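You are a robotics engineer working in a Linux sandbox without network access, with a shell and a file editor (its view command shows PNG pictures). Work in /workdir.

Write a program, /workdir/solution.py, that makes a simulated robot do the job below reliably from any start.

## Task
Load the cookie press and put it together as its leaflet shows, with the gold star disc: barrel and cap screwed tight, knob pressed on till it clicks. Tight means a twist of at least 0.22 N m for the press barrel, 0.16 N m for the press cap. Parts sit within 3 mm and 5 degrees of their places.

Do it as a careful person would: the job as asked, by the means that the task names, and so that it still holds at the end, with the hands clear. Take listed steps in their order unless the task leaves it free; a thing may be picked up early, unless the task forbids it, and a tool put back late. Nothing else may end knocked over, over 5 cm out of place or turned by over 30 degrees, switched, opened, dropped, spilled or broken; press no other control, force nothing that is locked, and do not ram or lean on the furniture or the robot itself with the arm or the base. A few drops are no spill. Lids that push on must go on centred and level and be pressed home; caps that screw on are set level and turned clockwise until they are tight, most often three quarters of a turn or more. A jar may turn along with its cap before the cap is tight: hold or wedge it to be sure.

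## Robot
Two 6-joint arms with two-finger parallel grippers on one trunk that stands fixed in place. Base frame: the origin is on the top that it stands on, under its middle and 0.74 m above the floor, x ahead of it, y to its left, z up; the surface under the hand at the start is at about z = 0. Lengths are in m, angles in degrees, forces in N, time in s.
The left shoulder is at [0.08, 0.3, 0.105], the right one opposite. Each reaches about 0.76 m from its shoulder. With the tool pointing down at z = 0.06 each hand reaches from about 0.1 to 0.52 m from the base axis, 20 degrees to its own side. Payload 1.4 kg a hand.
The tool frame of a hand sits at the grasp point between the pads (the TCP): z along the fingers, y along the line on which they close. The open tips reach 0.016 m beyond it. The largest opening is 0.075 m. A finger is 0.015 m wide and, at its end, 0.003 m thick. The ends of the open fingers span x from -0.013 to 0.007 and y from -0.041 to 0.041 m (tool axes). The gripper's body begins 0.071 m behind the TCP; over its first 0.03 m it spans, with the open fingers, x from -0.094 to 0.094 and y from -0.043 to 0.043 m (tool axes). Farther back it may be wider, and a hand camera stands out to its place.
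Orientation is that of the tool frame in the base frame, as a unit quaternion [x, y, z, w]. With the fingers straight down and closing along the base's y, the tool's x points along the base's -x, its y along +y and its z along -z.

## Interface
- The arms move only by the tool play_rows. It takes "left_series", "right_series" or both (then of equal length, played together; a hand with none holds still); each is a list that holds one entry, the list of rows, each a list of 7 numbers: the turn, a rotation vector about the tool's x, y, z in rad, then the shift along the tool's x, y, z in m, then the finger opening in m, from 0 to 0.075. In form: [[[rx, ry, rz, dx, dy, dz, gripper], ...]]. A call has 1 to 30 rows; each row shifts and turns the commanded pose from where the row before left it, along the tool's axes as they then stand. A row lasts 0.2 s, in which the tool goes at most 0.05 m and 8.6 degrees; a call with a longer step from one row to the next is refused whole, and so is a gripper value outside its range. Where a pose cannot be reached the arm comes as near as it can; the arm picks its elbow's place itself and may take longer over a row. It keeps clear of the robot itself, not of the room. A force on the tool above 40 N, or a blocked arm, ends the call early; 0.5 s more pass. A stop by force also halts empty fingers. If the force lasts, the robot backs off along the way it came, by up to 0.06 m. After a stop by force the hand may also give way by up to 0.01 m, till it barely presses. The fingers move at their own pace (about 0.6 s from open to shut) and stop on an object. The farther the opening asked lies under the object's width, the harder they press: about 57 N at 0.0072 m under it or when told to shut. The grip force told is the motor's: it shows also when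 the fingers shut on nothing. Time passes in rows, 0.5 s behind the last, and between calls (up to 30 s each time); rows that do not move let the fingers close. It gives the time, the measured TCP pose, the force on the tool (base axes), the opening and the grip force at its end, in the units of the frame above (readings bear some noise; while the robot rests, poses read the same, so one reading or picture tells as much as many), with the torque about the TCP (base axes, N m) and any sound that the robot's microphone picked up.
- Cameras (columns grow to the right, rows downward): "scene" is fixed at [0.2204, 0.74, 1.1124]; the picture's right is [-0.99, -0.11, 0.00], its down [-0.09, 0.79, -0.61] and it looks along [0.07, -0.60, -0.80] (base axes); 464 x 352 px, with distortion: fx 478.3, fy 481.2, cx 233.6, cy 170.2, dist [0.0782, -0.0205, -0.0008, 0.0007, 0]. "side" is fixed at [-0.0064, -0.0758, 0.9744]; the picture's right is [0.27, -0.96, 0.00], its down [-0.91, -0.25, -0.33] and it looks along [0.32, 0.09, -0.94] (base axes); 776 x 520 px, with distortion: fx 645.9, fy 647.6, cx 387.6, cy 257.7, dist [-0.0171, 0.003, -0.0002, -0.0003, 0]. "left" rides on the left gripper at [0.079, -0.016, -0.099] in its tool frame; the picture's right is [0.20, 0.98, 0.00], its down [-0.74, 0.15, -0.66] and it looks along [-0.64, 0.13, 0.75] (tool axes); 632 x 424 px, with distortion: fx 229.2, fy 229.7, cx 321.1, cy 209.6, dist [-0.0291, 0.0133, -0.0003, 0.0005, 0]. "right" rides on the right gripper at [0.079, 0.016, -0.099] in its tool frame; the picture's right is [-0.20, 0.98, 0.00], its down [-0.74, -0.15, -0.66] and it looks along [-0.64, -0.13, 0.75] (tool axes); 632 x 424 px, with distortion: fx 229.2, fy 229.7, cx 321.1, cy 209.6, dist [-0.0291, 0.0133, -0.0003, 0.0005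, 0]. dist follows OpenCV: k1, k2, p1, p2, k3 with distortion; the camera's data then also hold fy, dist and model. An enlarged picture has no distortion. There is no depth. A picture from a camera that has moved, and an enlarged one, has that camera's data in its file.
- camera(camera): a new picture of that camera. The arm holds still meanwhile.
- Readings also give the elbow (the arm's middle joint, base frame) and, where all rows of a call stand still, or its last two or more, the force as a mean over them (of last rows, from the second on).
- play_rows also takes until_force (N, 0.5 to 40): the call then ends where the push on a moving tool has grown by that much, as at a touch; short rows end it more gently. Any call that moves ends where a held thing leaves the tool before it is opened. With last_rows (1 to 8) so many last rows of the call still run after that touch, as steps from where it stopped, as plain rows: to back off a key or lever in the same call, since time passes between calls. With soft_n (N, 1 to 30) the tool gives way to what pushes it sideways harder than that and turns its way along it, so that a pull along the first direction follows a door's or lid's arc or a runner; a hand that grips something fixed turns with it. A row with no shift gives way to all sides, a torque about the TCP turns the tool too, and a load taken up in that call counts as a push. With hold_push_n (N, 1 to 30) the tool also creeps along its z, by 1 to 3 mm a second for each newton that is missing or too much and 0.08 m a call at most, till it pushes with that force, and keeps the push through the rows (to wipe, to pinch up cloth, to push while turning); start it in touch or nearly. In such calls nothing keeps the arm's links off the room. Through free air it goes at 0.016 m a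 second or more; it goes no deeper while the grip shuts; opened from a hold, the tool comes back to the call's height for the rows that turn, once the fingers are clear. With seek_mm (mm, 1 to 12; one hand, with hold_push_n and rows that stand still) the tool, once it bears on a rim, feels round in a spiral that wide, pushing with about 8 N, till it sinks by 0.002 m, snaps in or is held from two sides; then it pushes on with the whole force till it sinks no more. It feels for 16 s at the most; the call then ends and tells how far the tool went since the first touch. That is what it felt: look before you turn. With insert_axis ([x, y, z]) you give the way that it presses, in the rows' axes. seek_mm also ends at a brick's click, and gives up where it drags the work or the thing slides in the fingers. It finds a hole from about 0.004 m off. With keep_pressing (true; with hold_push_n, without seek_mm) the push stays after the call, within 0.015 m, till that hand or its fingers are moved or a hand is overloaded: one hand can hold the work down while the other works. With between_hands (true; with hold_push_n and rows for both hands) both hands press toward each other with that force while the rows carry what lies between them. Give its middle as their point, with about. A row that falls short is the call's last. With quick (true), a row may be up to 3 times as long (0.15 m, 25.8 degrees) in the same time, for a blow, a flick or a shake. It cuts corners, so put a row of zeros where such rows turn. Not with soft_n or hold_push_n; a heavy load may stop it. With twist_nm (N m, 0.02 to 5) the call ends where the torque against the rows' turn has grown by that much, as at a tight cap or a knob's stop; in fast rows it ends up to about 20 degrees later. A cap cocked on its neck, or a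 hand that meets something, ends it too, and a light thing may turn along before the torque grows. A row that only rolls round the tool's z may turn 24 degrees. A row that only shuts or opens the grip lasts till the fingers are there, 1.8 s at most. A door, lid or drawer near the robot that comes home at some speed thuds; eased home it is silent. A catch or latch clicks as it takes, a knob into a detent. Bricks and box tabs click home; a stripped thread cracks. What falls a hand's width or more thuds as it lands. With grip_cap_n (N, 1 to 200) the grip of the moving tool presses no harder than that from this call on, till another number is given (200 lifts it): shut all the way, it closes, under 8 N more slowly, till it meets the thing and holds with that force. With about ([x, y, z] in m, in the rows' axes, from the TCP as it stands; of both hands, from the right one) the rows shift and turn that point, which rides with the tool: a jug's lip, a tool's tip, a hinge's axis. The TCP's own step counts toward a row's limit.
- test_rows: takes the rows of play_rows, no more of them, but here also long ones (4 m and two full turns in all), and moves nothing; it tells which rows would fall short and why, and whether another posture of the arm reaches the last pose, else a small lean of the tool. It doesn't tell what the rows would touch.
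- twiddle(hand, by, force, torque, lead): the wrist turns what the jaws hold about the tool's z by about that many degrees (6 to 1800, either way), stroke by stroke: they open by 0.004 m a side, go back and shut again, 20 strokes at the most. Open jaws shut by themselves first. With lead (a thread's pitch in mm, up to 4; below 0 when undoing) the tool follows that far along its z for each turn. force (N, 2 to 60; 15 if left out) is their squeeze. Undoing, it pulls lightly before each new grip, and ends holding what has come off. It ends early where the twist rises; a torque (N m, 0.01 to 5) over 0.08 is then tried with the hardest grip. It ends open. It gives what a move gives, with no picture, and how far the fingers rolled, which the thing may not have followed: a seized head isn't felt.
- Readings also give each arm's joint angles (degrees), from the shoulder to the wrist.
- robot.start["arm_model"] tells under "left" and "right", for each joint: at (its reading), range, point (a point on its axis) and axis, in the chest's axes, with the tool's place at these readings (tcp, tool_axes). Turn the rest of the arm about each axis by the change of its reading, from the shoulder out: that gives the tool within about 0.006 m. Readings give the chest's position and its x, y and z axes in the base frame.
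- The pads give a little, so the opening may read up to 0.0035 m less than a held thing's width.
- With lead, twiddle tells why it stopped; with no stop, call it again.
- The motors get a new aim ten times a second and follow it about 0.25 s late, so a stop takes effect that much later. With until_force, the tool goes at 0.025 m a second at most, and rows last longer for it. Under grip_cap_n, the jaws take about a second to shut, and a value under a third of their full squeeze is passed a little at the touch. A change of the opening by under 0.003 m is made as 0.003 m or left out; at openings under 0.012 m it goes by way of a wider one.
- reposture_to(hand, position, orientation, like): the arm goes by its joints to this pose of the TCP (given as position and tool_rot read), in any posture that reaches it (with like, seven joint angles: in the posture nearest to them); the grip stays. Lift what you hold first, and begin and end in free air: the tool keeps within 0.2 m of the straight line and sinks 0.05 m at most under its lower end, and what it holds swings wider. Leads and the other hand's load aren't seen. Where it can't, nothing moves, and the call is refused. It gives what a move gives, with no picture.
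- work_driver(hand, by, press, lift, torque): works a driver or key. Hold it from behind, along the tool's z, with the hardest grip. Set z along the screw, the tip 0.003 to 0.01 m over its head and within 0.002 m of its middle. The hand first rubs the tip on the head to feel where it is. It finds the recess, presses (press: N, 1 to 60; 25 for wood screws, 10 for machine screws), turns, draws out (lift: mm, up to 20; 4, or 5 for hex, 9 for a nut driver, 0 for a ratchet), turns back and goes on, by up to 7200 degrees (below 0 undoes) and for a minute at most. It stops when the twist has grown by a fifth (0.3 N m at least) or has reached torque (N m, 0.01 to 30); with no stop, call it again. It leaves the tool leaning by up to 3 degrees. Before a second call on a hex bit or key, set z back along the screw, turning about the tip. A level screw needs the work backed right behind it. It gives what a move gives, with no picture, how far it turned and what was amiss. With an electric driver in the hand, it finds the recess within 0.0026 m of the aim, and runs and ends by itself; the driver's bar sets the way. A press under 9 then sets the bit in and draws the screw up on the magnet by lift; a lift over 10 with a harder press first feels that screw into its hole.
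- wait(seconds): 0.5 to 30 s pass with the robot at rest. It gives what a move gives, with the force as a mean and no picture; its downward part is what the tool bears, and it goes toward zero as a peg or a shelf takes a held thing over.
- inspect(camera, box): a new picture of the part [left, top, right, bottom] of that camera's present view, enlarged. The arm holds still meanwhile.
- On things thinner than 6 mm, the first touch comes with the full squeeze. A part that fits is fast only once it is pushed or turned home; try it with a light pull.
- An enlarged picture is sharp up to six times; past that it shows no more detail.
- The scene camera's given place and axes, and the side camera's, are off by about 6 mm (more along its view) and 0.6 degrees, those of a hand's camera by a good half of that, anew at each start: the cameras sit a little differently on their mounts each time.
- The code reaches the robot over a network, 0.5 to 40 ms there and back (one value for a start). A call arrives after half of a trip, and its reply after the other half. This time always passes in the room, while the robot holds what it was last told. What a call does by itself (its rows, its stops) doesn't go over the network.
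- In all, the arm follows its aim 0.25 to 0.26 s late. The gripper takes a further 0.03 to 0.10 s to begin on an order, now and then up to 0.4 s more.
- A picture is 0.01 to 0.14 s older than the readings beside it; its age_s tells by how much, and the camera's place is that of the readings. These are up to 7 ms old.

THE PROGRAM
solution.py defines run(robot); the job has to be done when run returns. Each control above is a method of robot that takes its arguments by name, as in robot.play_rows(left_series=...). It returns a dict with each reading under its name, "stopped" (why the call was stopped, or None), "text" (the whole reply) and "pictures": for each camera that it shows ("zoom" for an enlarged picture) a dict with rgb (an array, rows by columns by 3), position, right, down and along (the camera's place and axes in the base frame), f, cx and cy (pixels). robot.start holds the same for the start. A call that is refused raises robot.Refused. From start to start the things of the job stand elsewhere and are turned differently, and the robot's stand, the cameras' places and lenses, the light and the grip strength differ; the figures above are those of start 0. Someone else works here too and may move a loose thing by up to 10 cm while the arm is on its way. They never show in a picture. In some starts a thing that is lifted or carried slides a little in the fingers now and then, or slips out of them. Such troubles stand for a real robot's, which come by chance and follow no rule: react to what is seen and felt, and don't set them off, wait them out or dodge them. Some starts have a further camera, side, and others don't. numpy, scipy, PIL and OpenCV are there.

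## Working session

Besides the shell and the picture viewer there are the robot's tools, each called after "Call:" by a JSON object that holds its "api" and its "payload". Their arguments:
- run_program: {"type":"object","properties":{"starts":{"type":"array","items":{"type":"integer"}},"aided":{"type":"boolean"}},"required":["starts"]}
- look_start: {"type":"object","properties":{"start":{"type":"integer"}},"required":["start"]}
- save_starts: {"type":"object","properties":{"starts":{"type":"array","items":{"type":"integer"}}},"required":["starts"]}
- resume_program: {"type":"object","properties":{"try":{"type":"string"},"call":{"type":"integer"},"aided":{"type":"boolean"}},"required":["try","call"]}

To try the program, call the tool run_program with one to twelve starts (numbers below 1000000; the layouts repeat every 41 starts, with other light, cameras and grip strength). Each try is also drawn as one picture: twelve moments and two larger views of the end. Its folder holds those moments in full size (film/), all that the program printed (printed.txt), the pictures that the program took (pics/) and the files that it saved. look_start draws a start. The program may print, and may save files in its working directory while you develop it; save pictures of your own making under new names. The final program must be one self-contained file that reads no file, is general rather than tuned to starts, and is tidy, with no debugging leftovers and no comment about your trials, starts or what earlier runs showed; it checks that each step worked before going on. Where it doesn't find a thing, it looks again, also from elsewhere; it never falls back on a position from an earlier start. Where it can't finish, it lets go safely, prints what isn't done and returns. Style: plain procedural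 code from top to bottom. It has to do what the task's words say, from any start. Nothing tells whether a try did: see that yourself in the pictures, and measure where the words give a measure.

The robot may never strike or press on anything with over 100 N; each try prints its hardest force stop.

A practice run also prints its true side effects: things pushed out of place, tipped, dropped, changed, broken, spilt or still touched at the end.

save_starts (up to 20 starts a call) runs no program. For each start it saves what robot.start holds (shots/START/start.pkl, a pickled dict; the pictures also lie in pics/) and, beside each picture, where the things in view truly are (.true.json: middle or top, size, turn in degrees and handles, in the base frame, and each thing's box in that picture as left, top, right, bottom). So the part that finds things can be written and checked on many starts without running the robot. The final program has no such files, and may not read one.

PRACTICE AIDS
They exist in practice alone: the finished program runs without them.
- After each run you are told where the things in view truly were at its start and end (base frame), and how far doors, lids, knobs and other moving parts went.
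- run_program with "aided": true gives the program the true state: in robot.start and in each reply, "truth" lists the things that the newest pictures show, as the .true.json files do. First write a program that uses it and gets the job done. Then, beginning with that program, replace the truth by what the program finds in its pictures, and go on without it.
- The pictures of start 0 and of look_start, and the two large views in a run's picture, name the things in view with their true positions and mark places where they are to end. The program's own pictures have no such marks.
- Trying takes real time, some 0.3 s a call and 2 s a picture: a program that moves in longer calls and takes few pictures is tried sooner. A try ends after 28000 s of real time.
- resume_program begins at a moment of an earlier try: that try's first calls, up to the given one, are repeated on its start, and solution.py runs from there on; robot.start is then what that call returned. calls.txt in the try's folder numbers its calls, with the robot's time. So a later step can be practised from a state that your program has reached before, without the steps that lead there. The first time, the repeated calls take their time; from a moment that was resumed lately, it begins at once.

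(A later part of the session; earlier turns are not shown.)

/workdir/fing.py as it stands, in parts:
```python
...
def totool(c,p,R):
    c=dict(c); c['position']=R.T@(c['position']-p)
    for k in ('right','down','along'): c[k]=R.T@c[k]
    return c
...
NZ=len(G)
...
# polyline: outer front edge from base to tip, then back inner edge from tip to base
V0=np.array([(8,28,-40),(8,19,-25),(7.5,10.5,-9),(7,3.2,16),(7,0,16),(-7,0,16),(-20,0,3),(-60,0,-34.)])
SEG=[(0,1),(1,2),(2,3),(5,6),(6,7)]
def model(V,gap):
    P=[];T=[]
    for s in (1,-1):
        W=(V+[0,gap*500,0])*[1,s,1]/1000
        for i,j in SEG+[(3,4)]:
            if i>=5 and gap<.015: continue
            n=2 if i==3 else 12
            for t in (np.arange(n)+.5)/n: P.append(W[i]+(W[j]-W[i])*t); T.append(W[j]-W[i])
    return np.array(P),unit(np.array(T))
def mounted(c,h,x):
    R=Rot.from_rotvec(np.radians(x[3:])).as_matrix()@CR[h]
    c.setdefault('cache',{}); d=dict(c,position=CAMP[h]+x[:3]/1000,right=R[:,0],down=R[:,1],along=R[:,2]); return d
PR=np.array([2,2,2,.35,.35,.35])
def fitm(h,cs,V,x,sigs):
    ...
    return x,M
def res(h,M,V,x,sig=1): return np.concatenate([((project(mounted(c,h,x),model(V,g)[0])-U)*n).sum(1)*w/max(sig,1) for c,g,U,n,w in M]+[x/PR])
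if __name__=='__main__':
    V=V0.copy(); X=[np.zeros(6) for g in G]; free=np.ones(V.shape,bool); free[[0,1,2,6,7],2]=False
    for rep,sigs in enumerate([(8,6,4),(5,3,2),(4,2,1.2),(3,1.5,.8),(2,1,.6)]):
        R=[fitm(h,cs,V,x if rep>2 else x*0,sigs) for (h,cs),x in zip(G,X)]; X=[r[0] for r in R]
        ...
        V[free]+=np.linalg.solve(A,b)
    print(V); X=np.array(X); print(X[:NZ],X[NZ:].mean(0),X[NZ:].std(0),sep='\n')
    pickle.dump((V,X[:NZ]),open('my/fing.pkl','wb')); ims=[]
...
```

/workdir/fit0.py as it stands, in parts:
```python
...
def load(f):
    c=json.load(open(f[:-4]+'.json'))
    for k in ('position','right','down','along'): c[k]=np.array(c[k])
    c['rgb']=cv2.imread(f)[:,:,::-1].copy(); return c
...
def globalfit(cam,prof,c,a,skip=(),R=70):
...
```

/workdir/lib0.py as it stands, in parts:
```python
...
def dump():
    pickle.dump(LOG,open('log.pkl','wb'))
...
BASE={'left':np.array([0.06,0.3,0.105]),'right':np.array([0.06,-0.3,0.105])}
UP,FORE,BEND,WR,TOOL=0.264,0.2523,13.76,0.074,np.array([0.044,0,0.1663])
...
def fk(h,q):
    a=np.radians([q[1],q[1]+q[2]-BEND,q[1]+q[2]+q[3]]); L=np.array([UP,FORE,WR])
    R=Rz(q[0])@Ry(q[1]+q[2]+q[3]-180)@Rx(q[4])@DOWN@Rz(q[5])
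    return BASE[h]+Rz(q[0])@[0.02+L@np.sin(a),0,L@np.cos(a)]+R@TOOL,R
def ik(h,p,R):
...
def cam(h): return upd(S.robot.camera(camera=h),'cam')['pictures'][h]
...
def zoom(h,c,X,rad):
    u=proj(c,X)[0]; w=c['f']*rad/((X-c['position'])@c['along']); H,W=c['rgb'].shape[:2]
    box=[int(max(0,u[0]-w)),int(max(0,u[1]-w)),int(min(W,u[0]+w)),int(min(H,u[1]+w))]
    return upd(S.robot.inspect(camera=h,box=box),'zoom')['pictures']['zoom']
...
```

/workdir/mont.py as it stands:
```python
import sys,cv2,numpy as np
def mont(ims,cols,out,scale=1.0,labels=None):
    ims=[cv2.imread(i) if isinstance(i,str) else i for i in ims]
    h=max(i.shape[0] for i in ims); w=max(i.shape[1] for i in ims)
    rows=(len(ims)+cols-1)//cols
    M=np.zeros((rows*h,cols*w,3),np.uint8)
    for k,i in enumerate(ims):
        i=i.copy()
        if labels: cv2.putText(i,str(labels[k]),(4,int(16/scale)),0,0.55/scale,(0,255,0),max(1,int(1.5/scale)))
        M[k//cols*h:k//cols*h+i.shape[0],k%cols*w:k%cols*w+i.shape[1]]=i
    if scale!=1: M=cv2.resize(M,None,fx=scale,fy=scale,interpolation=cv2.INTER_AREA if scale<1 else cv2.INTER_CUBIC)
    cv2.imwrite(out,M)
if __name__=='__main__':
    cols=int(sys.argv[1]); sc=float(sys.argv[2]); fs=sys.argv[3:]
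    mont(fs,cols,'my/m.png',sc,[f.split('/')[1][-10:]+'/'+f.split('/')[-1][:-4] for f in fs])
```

View /workdir/my/m.png

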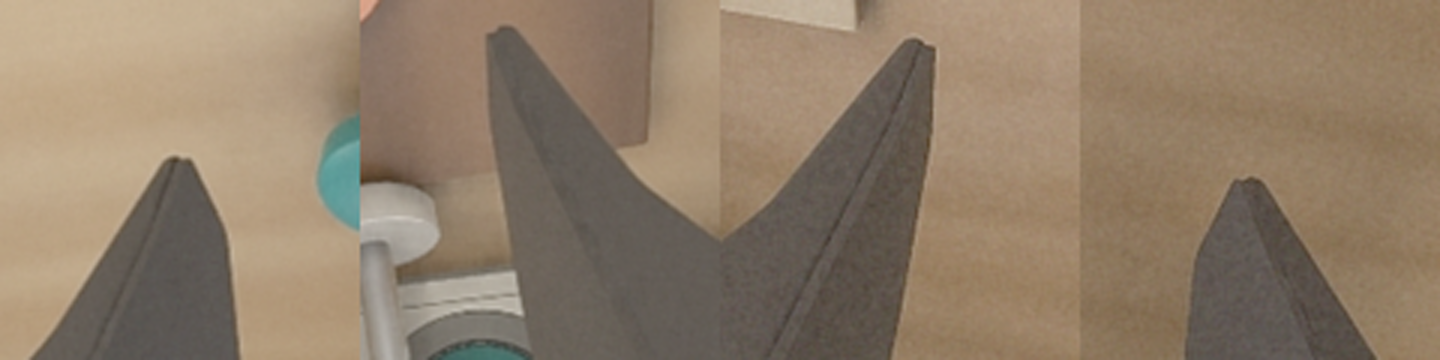

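```bash
cd /workdir; python3 - <<'EOF'
s=open('fing.py').read()
s=s.replace("V0=np.array([(8,28,-40),(8,19,-25),(7.5,10.5,-9),(7,3.2,16),(7,0,16),(-7,0,16),(-20,0,3),(-60,0,-34.)])","V0=np.array([(7.5,23,-59),(7.5,23,-48),(7.5,5.5,-8),(7,2.2,16),(7,0,16),(-6,0,16),(-25,0,-8),(-42,0,-31.)])")
s=s.replace("SEG=[(0,1),(1,2),(2,3),(5,6),(6,7)]","SEG=[(0,1),(1,2),(2,3),(5,7)]").replace("free[[0,1,2,6,7],2]=False","free[[0,7],2]=False; free[6]=False")
s=s.replace("for i,j in SEG+[(3,4)]:","for i,j in SEG+[(3,4)]+([(4,5)] if gap>.06 else []):").replace("n=2 if i==3 else 12","n={0:5,1:16,2:12,3:2,4:4,5:16}[i]")
s=s.replace("print(V); X=np.array(X);","X=np.array(X); print(V, V-X[NZ:,:3].mean(0)*[1,0,1]);").replace("PR=np.array([2,2,2,.35,.35,.35])","PR=np.array([2,2,2,.2,.2,.2])").replace("/max(sig,1) for","/max(sig,1)/2 for")
s=s.replace("(3,1.5,.8),(2,1,.6)]","(3,1.5,.8),(2,1,.6),(1,.6),(1,.6)]")
open('fing.py','w').write(s)
EOF
python3 fing.py
```

```text
left [ 78.96 -16.44 -98.93] [-34.37 -27.94  74.69]
right [  78.99   16.53 -100.38] [-29.48 -36.25  96.8 ]
[[  2.62  26.22 -59.  ]
 [  7.21  21.89 -49.42]
 [  7.39   6.42 -12.82]
 [  6.93   1.9   14.3 ]
 [  6.21  -0.59  14.58]
 [ -5.5   -0.8   13.35]
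 [-25.     0.    -8.  ]
 [-45.72   1.43 -31.  ]] [[  2.63  26.22 -59.02]
 [  7.22  21.89 -49.44]
 [  7.4    6.42 -12.83]
 [  6.94   1.9   14.28]
 [  6.22  -0.59  14.56]
 [ -5.49  -0.8   13.33]
 [-24.99   0.    -8.02]
 [-45.72   1.43 -31.02]]
[[-1.24 -1.29 -2.4  -0.44 -0.18 -0.1 ]
 [ 1.27 -0.38 -0.69  0.32  0.07  0.02]
 [-0.92  2.06 -0.78  0.05 -0.07 -0.13]
 [-3.02 -1.61  5.34  0.18 -0.06  0.06]
 [ 0.39 -3.39  4.22  0.12  0.16 -0.27]
 [-2.25  2.61  2.63 -0.05  0.03  0.28]
 [ 4.8  -2.   -5.26 -0.3  -0.19  0.04]
 [ 2.32 -0.42 -3.98 -0.13 -0.28  0.11]]
[-0.01 -0.15  0.02 -0.02  0.01  0.01]
[1.92 1.6  2.4  0.07 0.04 0.04]
```

View /workdir/my/m.png

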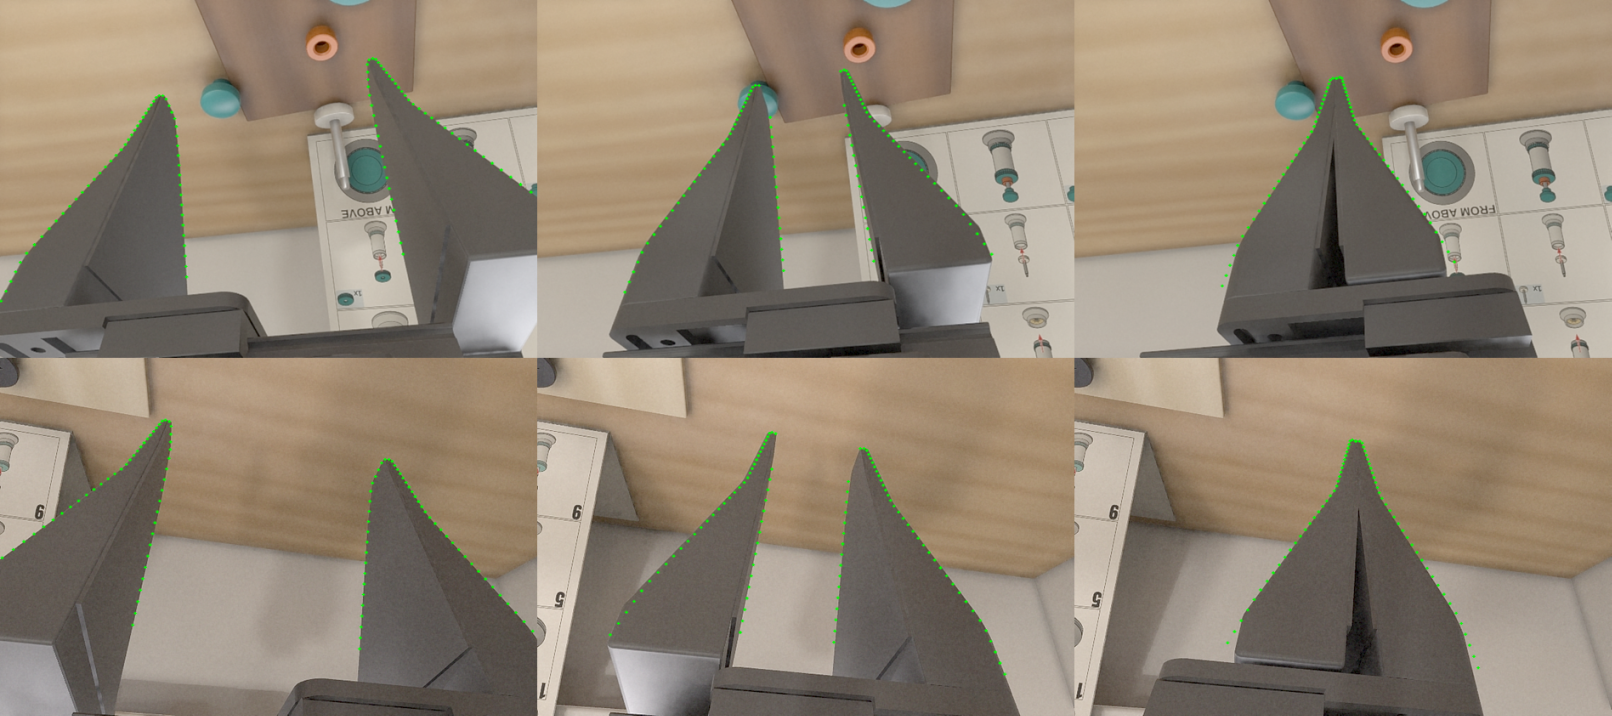

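```bash
cd /workdir; cat > cal1.py <<'EOF'
from fing import *
import sys
V,XM=pickle.load(open('my/fing.pkl','rb'))
PR_={'foot':([(36,0),(40,0),(40,2.9),(41,2.9),(41,7),(29.8,21.5),(29.45,34),(25.95,34),(24.6,32.6),(24.6,20),(18.9,20),(18.9,15.8)],(0,2,5)),
'disc':([(0,0),(23,0),(23,4),(0,4)],()),'dough':([(0,0),(17.5,0),(19.5,2),(19.5,22),(17.6,24),(0,24)],(1,)),
'cap':([(24,0),(27.8,0),(28.45,.6),(28.45,15.2),(27.8,16),(7.6,16),(6.06,14.5),(6.06,11.8),(24,11.8)],(0,1)),
'collar':([(7.6,0),(12.3,0),(13,.7),(13,13.3),(12.3,14),(7.6,14),(6.1,12.5),(6.1,1.5)],())}
D=sys.argv[1]; k0={'1':2,'13':4,'4':6}[D]; D=f'runs/009_start{D}/'
L=pickle.load(open(D+'log.pkl','rb')); Z=[l for l in L if 'zoom' in l['pictures']]; fs=sorted(glob.glob(D+'pics/*zoom.png')); out=[]
for l,f in zip(Z,fs):
    if l['tag']!='zoom': continue
    h=l['hand']; p,R=l['pose']; cam=mounted(totool(load(f),p,R),h,XM[k0+(h=='left')]); k=[k for k in PR_ if k in l['name']][0]; prof,skip=PR_[k]
    H=max(z for r,z in prof)/1000; c,a,sc,_=globalfit(cam,prof,R.T@(l['X']-[0,0,H/2]-p),R[2],skip,R=130)
    out.append(dict(h=h,pose=(p,R),c=c+a*H/2,a=a,sc=sc,name=l['name'],X=l['X'],k=l['k'],eye=cam['position']))
pickle.dump(out,open(f'my/cal_{sys.argv[1]}.pkl','wb'))
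EOF
export OMP_NUM_THREADS=1 OPENBLAS_NUM_THREADS=1; time (python3 cal1.py 1 >/dev/null & python3 cal1.py 4 >/dev/null; wait; python3 cal1.py 13 >/dev/null)
cat > cal2.py <<'EOF'
exec(open('/workdir/lib0.py').read())
from scipy.optimize import least_squares
np.set_printoptions(precision=2)
def levers(h,q):
    # rough gravity torque on each joint
    def U(q):
        p,R=fk(h,q); w=p-R@TOOL; a=np.radians([q[1],q[1]+q[2]-BEND]); e=UP*np.cos(a[0]); f=e+FORE*np.cos(a[1])
        return 9.8*(1.3*e*.5+1.0*(e+f)/2+.45*(f+w[2]-.105)/2+.8*(w[2]+R[2,2]*.06))
    return np.array([(U(q+d)-U(q-d))/np.radians(2) for d in np.eye(6)])
for s in ('1','4','13'):
  O=pickle.load(open(f'my/cal_{s}.pkl','rb'))
  for h in ('right','left'):
    o=[d for d in O if d['h']==h and d['sc']>.62]
    for d in o: d['q']=ik(h,*d['pose']); d['tau']=levers(h,d['q'])
    def res(x,full=False):
        r=[]
        for d in o:
            dq=x[:6]-d['tau']*np.r_[0,x[6:10],0]; p,R=fk(h,d['q']+dq); c=d['c']+x[10:13]/1000; a=Rot.from_rotvec(np.radians(x[13:16])).apply(d['a'])
            r.append(np.r_[(p+R@c-d['X'])*1000,np.degrees(R@a)[:2]*4])
        return np.array(r) if full else np.r_[np.ravel(r),x/sig]
    for name,sig in (('none',np.ones(16)*1e-5),('off',np.r_[[2]*6,[1e-5]*10]),('off+k',np.r_[[2]*6,[1]*4,[1e-5]*6]),('all',np.r_[[2]*6,[1]*4,[2]*3,[.4]*3])):
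        x=least_squares(res,np.zeros(16),loss='soft_l1',x_scale=sig).x; r=res(x,True)
        print(s,h,len(o),name.ljust(6),'rms',np.median(abs(r),0)*1.48/[1,1,1,4,4],x if name[-1] in 'lk' else '')
EOF
python3 cal2.py
```

```text
1 right 21 none   rms [ 9.04 30.78  6.36  1.63  5.96] 
1 right 21 off    rms [3.8  7.36 0.81 0.44 0.8 ] 
1 right 21 off+k  rms [2.99 5.86 1.2  0.46 0.72] [-1.09  1.27 -1.67  2.7  -1.36 -2.22  0.03  0.13  1.87 -1.42  0.   -0.   -0.    0.   -0.   -0.  ]
1 right 21 all    rms [2.4  6.32 1.39 0.41 0.6 ] [-1.15  1.7  -0.81  2.43 -1.15 -1.97  0.01 -0.06  1.85 -2.01  1.41 -1.32 -1.82  0.22 -0.13 -0.12]
1 left 19 none   rms [ 8.15 18.    5.82  5.16  2.55] 
1 left 19 off    rms [2.97 2.45 1.83 0.58 0.35] 
1 left 19 off+k  rms [1.85 2.23 1.86 0.49 0.7 ] [-2.1  -4.92  0.94 -3.06  0.93 -0.44  0.45  0.24  0.5   1.5   0.   -0.   -0.   -0.   -0.    0.  ]
1 left 19 all    rms [1.07 2.54 1.7  0.27 0.31] [-1.61 -3.22  5.94 -4.7   0.58 -0.59  0.25 -0.58  0.14  0.03  0.54 -0.7  -9.65 -0.12 -0.46  1.1 ]
4 right 20 none   rms [ 9.87 11.93  8.67  5.5   2.18] 
4 right 20 off    rms [1.78 5.54 2.11 0.17 0.17] 
4 right 20 off+k  rms [1.02 3.88 0.78 0.35 0.37] [ 1.28 -4.76  3.21 -3.16 -1.16  2.94  0.28 -0.13  1.22  3.97 -0.    0.   -0.    0.   -0.    0.  ]
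4 right 20 all    rms [1.39 1.72 0.64 0.15 0.22] [  0.85  -4.03   7.79  -5.6   -1.01   2.43   0.21  -0.65   1.06   1.62  -0.83   0.93 -12.1    0.13  -0.3    0.48]
4 left 21 none   rms [4.33 2.24 4.16 1.18 0.47] 
4 left 21 off    rms [1.85 0.97 2.14 0.69 0.6 ] 
4 left 21 off+k  rms [0.88 0.72 1.19 0.49 0.28] [-0.21 -2.39 -1.62 -0.23  0.35 -2.08  0.26  0.49  0.33  1.05  0.   -0.   -0.   -0.   -0.    0.  ]
4 left 21 all    rms [0.79 0.81 1.15 0.26 0.44] [-0.06 -1.68 -0.35 -0.91  0.3  -1.99  0.19  0.33  0.16  0.03  0.18 -0.76 -4.25 -0.12 -0.3   0.45]
13 right 20 none   rms [10.18 14.93  5.92  4.12  2.12] 
13 right 20 off    rms [3.57 4.97 0.99 0.33 0.34] 
13 right 20 off+k  rms [2.05 3.99 1.01 0.26 0.38] [-1.67  1.17 -1.71  2.11  1.61 -0.36  0.03  0.17  1.33 -1.22  0.    0.    0.    0.    0.    0.  ]
13 right 20 all    rms [1.97 2.71 0.95 0.23 0.36] [-1.81  1.05 -1.99  2.23  1.67 -0.7   0.04  0.2   1.29 -1.54  1.06  0.96  1.08  0.14  0.21  0.58]
13 left 21 none   rms [ 9.64 25.31  7.7   2.26  5.81] 
13 left 21 off    rms [1.88 4.62 2.03 0.39 0.81] 
13 left 21 off+k  rms [2.25 4.04 1.77 0.3  0.84] [ 0.17  1.81 -8.05  2.86  1.87  1.69  0.01  1.43 -0.51 -1.84  0.   -0.    0.    0.   -0.   -0.  ]
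13 left 21 all    rms [1.2  4.35 1.81 0.16 0.77] [ -0.04   2.13 -10.13   3.21   2.01   1.63   0.05   1.72  -0.81  -2.06   2.54  -0.84   1.16   0.22   0.03  -0.12]
real	0m59.255s
user	1m25.722s
sys	0m1.057s
```

```bash
cd /workdir; cat > cal3.py <<'EOF'
exec(open('/workdir/cal2.py').read().split("for s in ('1'")[0])
def rv(v): return Rot.from_rotvec(np.radians(v)).as_matrix()
def fk2(h,q,x):
    # x: 6 offsets, base rot(2), base pos(3), tool rot(2), tool pos(3)
    p,R=fk(h,q); B=rv([x[0],x[1],0]); p=p+R@x[7:10]/1000; R=R@rv([x[5],x[6],0])
    return BASE[h]+B@(p-BASE[h])+x[2:5]/1000,B@R
for s in ('1','4','13'):
  O=pickle.load(open(f'my/cal_{s}.pkl','rb'))
  for h in ('right','left'):
    o=[d for d in O if d['h']==h and d['sc']>.62]
    for d in o: d['q']=ik(h,*d['pose']); d['tau']=levers(h,d['q'])
    qm=np.mean([d['q'] for d in o],0)
    def res(x,full=False):
        r=[]
        for d in o:
            dq=x[:6]-d['tau']*np.r_[0,x[6:10],0]+x[20:26]*(d['q']-qm)/100; p,R=fk2(h,d['q']+dq,x[10:20])
            r.append(np.r_[(p+R@d['c']-d['X'])*1000,np.degrees(R@d['a'])[:2]*4])
        return np.array(r) if full else np.r_[np.ravel(r),x/sig]
    e=1e-5
    for name,sig in (('base',np.r_[[3]*6,[e]*4,[2]*2,[5]*3,[e]*11]),('tool',np.r_[[3]*6,[e]*9,[3]*2,[10]*3,[e]*6]),('gain',np.r_[[3]*6,[e]*14,[3]*6]),('tool+k',np.r_[[3]*6,[.5]*4,[e]*5,[3]*2,[10]*3,[e]*6]),('all',np.r_[[3]*6,[.5]*4,[2]*2,[5]*3,[3]*2,[10]*3,[3]*6])):
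        x=least_squares(res,np.zeros(26),loss='soft_l1',x_scale=sig,max_nfev=25).x; r=res(x,True)
        print(s,h,name.ljust(6),np.median(abs(r),0)*1.48/[1,1,1,4,4],x[sig>1e-3].round(1) if name[0] in'at' else '')
EOF
export OMP_NUM_THREADS=1 OPENBLAS_NUM_THREADS=1; time python3 cal3.py
```

```text
1 right base   [1.61 1.68 0.79 0.28 0.36] 
1 right tool   [3.12 7.76 1.19 0.46 0.66] [-1.   1.7 -0.7  2.7 -1.1 -1.8  0.5 -0.1  0.4 -1.4 -2.9]
1 right gain   [4.15 1.75 1.39 0.41 0.73] 
1 right tool+k [2.65 6.46 1.32 0.44 0.63] [-1.2  1.7 -1.2  2.3 -1.1 -2.   0.   0.1  1.5 -2.   0.3 -0.1  1.5 -0.7 -2.4]
1 right all    [0.79 1.09 0.45 0.22 0.17] [ 0.7  0.1  1.3  4.  -1.  -0.9 -0.1 -0.1  0.5  0.   0.4 -1.3 20.2  1.8 -7.4  0.1 -0.1  0.9  0.5 -2.   1.1  2.4 -0.4 -0.8 -1.4 -0.4]
1 left base   [1.96 0.81 1.5  0.24 0.37] 
1 left tool   [1.4  2.23 2.91 0.32 0.29] [ -1.4  -2.    3.7  -5.    0.4   0.   -0.5  -0.4   1.6  -2.4 -10.4]
1 left gain   [1.9  1.59 1.38 0.54 0.47] 
1 left tool+k [0.65 2.67 2.46 0.33 0.24] [ -1.5  -3.4   5.7  -5.2   0.4   0.1   0.2  -0.4  -0.1  -0.1  -0.4  -0.3   1.1  -1.9 -10.8]
1 left all    [0.64 0.54 1.33 0.13 0.32] [  0.1   1.2   0.8  -3.2   0.2   0.1  -0.1  -0.2  -0.2   0.1   0.   -1.1 -15.5  -1.3  -0.6  -0.   -0.2   0.4  -0.1  -2.1  -0.1   0.6  -1.4  -1.8  -0.8   0.4]
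4 right base   [0.58 0.98 0.51 0.16 0.15] 
4 right tool   [2.16 1.65 1.84 0.15 0.13] [  0.8  -3.    5.9  -6.5  -1.    2.4   0.   -0.2  -0.4   1.3 -16.4]
4 right gain   [0.63 0.92 0.63 0.29 0.31] 
4 right tool+k [1.41 1.77 0.66 0.27 0.19] [  0.9  -3.9   8.6  -6.   -1.    2.6   0.2  -0.7   1.    1.    0.   -0.3  -0.1   0.8 -13.9]
4 right all    [0.3  0.6  0.29 0.14 0.14] [  0.6  -0.6  -0.3  -2.8  -1.1   2.5   0.   -0.    0.2   0.    0.2  -0.  -12.3  -2.   -3.3   0.   -0.2   0.4   0.5  -3.2  -0.1   0.2  -0.1  -0.6  -0.6   0. ]
4 left base   [0.75 1.12 0.65 0.29 0.15] 
4 left tool   [0.8  0.68 2.43 0.49 0.48] [ 0.1 -0.4  1.1 -1.   0.2 -1.7 -0.1 -0.4  1.5 -1.7 -5.6]
4 left gain   [0.66 1.01 1.33 0.56 0.28] 
4 left tool+k [0.78 0.73 1.03 0.22 0.42] [-0.  -1.8  0.2 -1.1  0.3 -1.8  0.2  0.3  0.1 -0.1 -0.1 -0.3  0.9 -1.2 -5.1]
4 left all    [0.56 0.57 0.61 0.16 0.15] [ 0.1  0.9 -0.6 -0.1 -0.  -1.9  0.   0.   0.4  0.1 -0.  -1.1 -3.4  1.2 -0.1  0.1 -0.3  1.2 -0.6  0.4 -0.3  0.5  0.3 -0.7 -1.4 -0.1]
13 right base   [0.87 1.4  0.42 0.18 0.39] 
13 right tool   [4.2  3.96 0.49 0.34 0.3 ] [-1.9  1.4 -1.1  2.5  1.6 -0.4 -0.   0.1  1.   2.   0.5]
13 right gain   [1.73 2.01 1.38 0.22 0.28] 
13 right tool+k [2.33 3.16 1.18 0.19 0.34] [-1.7  1.2 -3.5  2.7  1.6 -0.5  0.   0.4  1.3 -0.9  0.1  0.2  0.7  0.8  3.2]
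13 right all    [0.33 0.61 0.2  0.06 0.24] [-0.2  0.4  0.3  2.6  1.9  0.6  0.   0.1  0.4  0.   0.1 -1.1 13.  -4.3 -1.8  0.   0.1  0.6  0.3  0.4  0.   0.3 -0.1 -0.6 -1.3  0.1]
13 left base   [1.13 1.5  2.44 0.32 0.39] 
13 left tool   [1.22 4.93 1.7  0.16 0.82] [-0.1  2.4 -3.2  3.8  2.3  1.4  0.4 -0.   2.6 -0.2  3.5]
13 left gain   [2.09 1.92 1.93 0.27 0.78] 
13 left tool+k [0.94 4.89 1.62 0.23 0.92] [-0.1  2.3 -8.9  3.4  2.2  1.5  0.   1.4 -0.4 -1.4  0.4 -0.   2.5 -0.2  2.5]
13 left all    [0.83 0.47 2.08 0.35 0.38] [-0.8  1.3 -0.9  2.2  1.7  0.7 -0.1  0.4  0.2  0.   0.2 -1.2 11.4 -0.9  1.8  0.4 -0.1  1.6  0.6 -0.9 -0.6 -1.  -0.9 -0.  -0.7 -0.1]
real	0m16.365s
user	0m16.339s
sys	0m0.024s
```

```bash
cd /workdir; cat > cal4.py <<'EOF'
exec(open('/workdir/cal3.py').read().split("for s in ('1','4','13'):")[0].replace("exec(open('/workdir/cal2.py').read().split(\"for s in ('1'\")[0])",open('/workdir/cal2.py').read().split("for s in ('1'")[0]))
SETS=[]
for s in ('1','4','13'):
  O=pickle.load(open(f'my/cal_{s}.pkl','rb'))
  for h in ('right','left'):
    o=[d for d in O if d['h']==h and d['sc']>.62]
    for d in o: d['q']=ik(h,*d['pose']); d['tau']=levers(h,d['q'])
    SETS.append((s,h,o))
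print('tau',np.mean([d['tau'] for s,h,o in SETS for d in o],0),np.std([d['tau'] for s,h,o in SETS for d in o],0))
KIND=['foot','disc','dough','cap','collar']
def res1(h,o,x,g):
    r=[]
    for d in o:
        k=[i for i,n in enumerate(KIND) if n in d['name']][0]
        dq=x[:6]-d['tau']*np.r_[0,g[:4],0]+g[4:10]*(d['q']-[0,10,90,70,0,0])/100*[1,1,1,1,1,1]; p,R=fk2(h,d['q']+dq,x[6:16]+np.r_[0,g[10],0,0,0,0,g[11],g[12],0,g[13]])
        c=d['eye']+(d['c']-d['eye'])*(1+g[14+k]/100)
        r.append(np.r_[(p+R@c-d['X'])*1000,np.degrees(R@d['a'])[:2]*4])
    return np.array(r)
def solve(sx,sg):
    X=np.zeros((6,16)); g=np.zeros(19)
    for it in range(7):
        A=np.diag(1/sg**2); b=-g/sg**2; K=[]
        for (s,h,o),x in zip(SETS,X):
            f=lambda y:res1(h,o,x+y[:16],g+y[16:]).ravel(); r=f(np.zeros(35)); J=np.array([(f(e*.01)-r)/.01 for e in np.eye(35)]).T
            w=1/(1+(r/(20 if it<2 else 1.5))**2)/.6**2; H=J.T@(J*w[:,None]); v=-J.T@(w*r); H[:16,:16]+=np.diag(1/sx**2); v[:16]-=x/sx**2
            Hi=np.linalg.inv(H[:16,:16]); A+=H[16:,16:]-H[16:,:16]@Hi@H[:16,16:]; b+=v[16:]-H[16:,:16]@Hi@v[:16]; K.append((Hi@v[:16],Hi@H[:16,16:]))
        dg=np.linalg.solve(A,b); g+=dg; X+=np.array([a-m@dg for a,m in K])
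    print('k',g[:4],'gain',g[4:10],'basepitch,toolpitch,x,z',g[10:14],'scale',g[14:])
    for (s,h,o),x in zip(SETS,X):
        r=res1(h,o,x,g); print(' ',s.ljust(2),h[0],np.median(abs(r),0)*1.48/[1,1,1,4,4],x[sx>1e-3].round(1))
    return X,g
e=1e-4
solve(np.r_[[3]*6,e,e,[15]*3,[e]*5],np.r_[[1]*4,[e]*10,[2]*5])
solve(np.r_[[3]*6,e,e,[15]*3,.3,.3,1,1,1],np.r_[[1]*4,[e]*6,2,1,2,2,[2]*5])
X,g=solve(np.r_[[3]*6,1,1,[15]*3,.3,.3,1,1,1],np.r_[[1]*4,[2]*6,2,1,2,2,[2]*5])
EOF
export OMP_NUM_THREADS=1 OPENBLAS_NUM_THREADS=1; time python3 cal4.py
```

```text
tau [ 0.   -5.11 -4.44 -0.17  0.02  0.  ] [0.   1.1  0.17 0.16 0.14 0.  ]
k [0.16 0.44 0.48 0.74] gain [-0.  0. -0. -0.  0. -0.] basepitch,toolpitch,x,z [-0. -0.  0. -0.] scale [ 0.01 -0.81 -0.25 -0.49 -0.32]
  1  r [1.1  1.02 1.27 0.63 0.61] [ 1.  -1.7 -1.3  3.8 -1.5 -0.8 18.7  0.8 -4.7]
  1  l [1.02 1.07 1.17 0.34 0.59] [ -0.3  -1.3  -1.4  -3.7   0.7   0.  -14.5  -1.    2.4]
  4  r [0.49 0.98 0.88 0.22 0.25] [  0.5  -1.4  -2.   -3.1  -1.1   2.6 -13.3  -1.1  -0.7]
  4  l [0.84 1.04 0.9  0.47 0.35] [-0.2 -1.6 -1.  -0.9  0.3 -2.  -1.4  1.2  2.2]
  13 r [0.98 0.74 0.83 0.19 0.34] [-0.2 -1.6 -1.   2.5  1.5  0.5 13.6 -2.5 -1.8]
  13 l [1.61 0.78 0.97 0.3  0.68] [-1.2 -1.6 -0.2  2.3  2.   0.5 15.5 -2.2  2.1]
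k [0.01 0.   0.79 1.78] gain [-0.  0. -0. -0. -0.  0.] basepitch,toolpitch,x,z [-1.11 -0.14  0.8  -0.27] scale [ 0.26 -0.81  0.1   0.2   0.3 ]
  1  r [0.59 0.87 0.34 0.19 0.34] [ 0.5  0.3  0.2  3.8 -1.  -0.8 16.6  0.6 -4.4  0.1 -0.   0.5  0.7 -0.4]
  1  l [0.5  0.65 1.51 0.21 0.17] [ -0.1   0.4   0.7  -3.9   0.2  -0.1 -13.7  -0.3   3.7   0.   -0.1  -0.1  -0.5   0.1]
  4  r [0.44 0.71 0.55 0.26 0.24] [  0.1   0.6  -0.2  -3.3  -0.9   2.4 -15.   -0.1   0.3  -0.2  -0.   -0.2  -0.2  -0.6]
  4  l [0.56 0.54 0.4  0.17 0.17] [ 0.1  0.5  0.3 -0.6  0.1 -1.9 -2.4  0.8  1.6  0.1 -0.2  0.  -0.6  0.3]
  13 r [0.35 0.45 0.2  0.07 0.18] [-0.3  0.4  0.8  2.2  1.9  0.7 12.4 -3.9  0.1  0.1  0.2 -0.2  0.4  0.4]
  13 l [0.48 0.39 0.99 0.26 0.38] [-0.9  0.3  0.7  2.8  1.8  0.6 14.8 -1.6 -1.1  0.3  0.1  0.2 -0.3  0.1]
k [-0.16  0.09  0.54  1.18] gain [ 0.08  2.09 -0.25 -0.33 -0.3   0.08] basepitch,toolpitch,x,z [-0.99 -0.12  0.72 -0.7 ] scale [ 0.25 -0.76  0.1   0.19  0.13]
  1  r [0.68 0.83 0.46 0.21 0.24] [ 0.4  1.6 -0.2  3.8 -0.9 -0.8  0.2 -0.5 16.4  0.6 -5.1  0.1  0.   0.3  0.5 -0.4]
  1  l [0.52 0.62 1.13 0.22 0.22] [ -0.1   1.3   0.3  -3.7   0.2  -0.1   0.1  -0.1 -13.7  -0.8   2.6   0.1  -0.1  -0.1  -0.3   0.1]
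  4  r [0.33 0.81 0.36 0.13 0.13] [  0.3   0.9  -0.4  -3.2  -1.1   2.4   0.2   0.6 -13.8  -0.4   0.3  -0.   -0.1  -0.2   0.3  -0.3]
  4  l [0.58 0.58 0.41 0.14 0.15] [ 0.2  1.3 -0.1 -0.5  0.1 -1.9  0.  -0.  -2.1  0.4  0.6  0.  -0.2  0.1 -0.6  0.2]
  13 r [0.28 0.55 0.26 0.06 0.19] [-0.3  1.3  0.5  2.3  1.9  0.7  0.  -0.2 12.8 -3.7 -0.9  0.1  0.2 -0.2  0.3  0.3]
  13 l [0.59 0.37 1.02 0.26 0.37] [-0.8  1.1  0.4  2.9  1.8  0.6  0.1 -0.1 15.  -2.  -1.7  0.3  0.1  0.3 -0.2  0. ]
real	0m9.268s
user	0m9.235s
sys	0m0.028s
```

```bash
cd /workdir
python3 - <<'EOF'
exec(open('/workdir/lib0.py').read())
from fit0 import load
L=pickle.load(open('runs/009_start1/log.pkl','rb'))
for h in ('left','right'):
    o=[]
    for l in L:
        if l.get('hand')==h and l['pictures']:
            c=list(l['pictures'].values())[0]; p,R=l['pose']
            o.append(np.r_[R.T@(c['position']-p)*1000,np.degrees(Rot.from_matrix(R.T@np.c_[c['right'],c['down'],c['along']]).as_rotvec())])
    print(h,np.mean(o,0),np.std(o,0),np.abs(o-np.mean(o,0)).max(0))
c=load('runs/002_start0/pics/001_zoom.png')
def bp(u,v,z):
    d=c['along']+c['right']*(u-c['cx'])/c['f']+c['down']*(v-c['cy'])/c['f']; return c['position']+d*(z-c['position'][2])/d[2]
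print(bp(16,341,0),bp(597,494,0),bp(760,67,.265))
EOF
python3 mont.py 3 0.8 runs/009_start4/pics/0{09,13,17,21,25,29}_*.png 2>/dev/null; ls runs/009_start4/pics | grep -E 'right.png' | head -8 | tr '\n' ' '; python3 mont.py 3 0.8 $(ls runs/009_start4/pics/*right.png | sed -n 2,7p)
```

```text
left [ 79.2954 -16.0674 -99.1165 -34.364  -27.9564  74.7274] [0.4128 0.3958 0.1984 0.0608 0.057  0.0459] [1.1466 0.8463 0.5155 0.12   0.1156 0.0851]
right [  79.193    15.9936 -100.2834  -29.5395  -36.2663   96.8144] [0.3695 0.3404 0.2389 0.0708 0.0382 0.0509] [0.8242 0.8493 0.5817 0.1324 0.0935 0.1496]
[ 0.5123  0.1942 -0.    ] [ 0.5044 -0.226   0.    ] [ 0.6465 -0.2252  0.265 ]
000_right.png 011_right.png 015_right.png 020_right.png 023_right.png 025_right.png 029_right.png 031_right.png 
```

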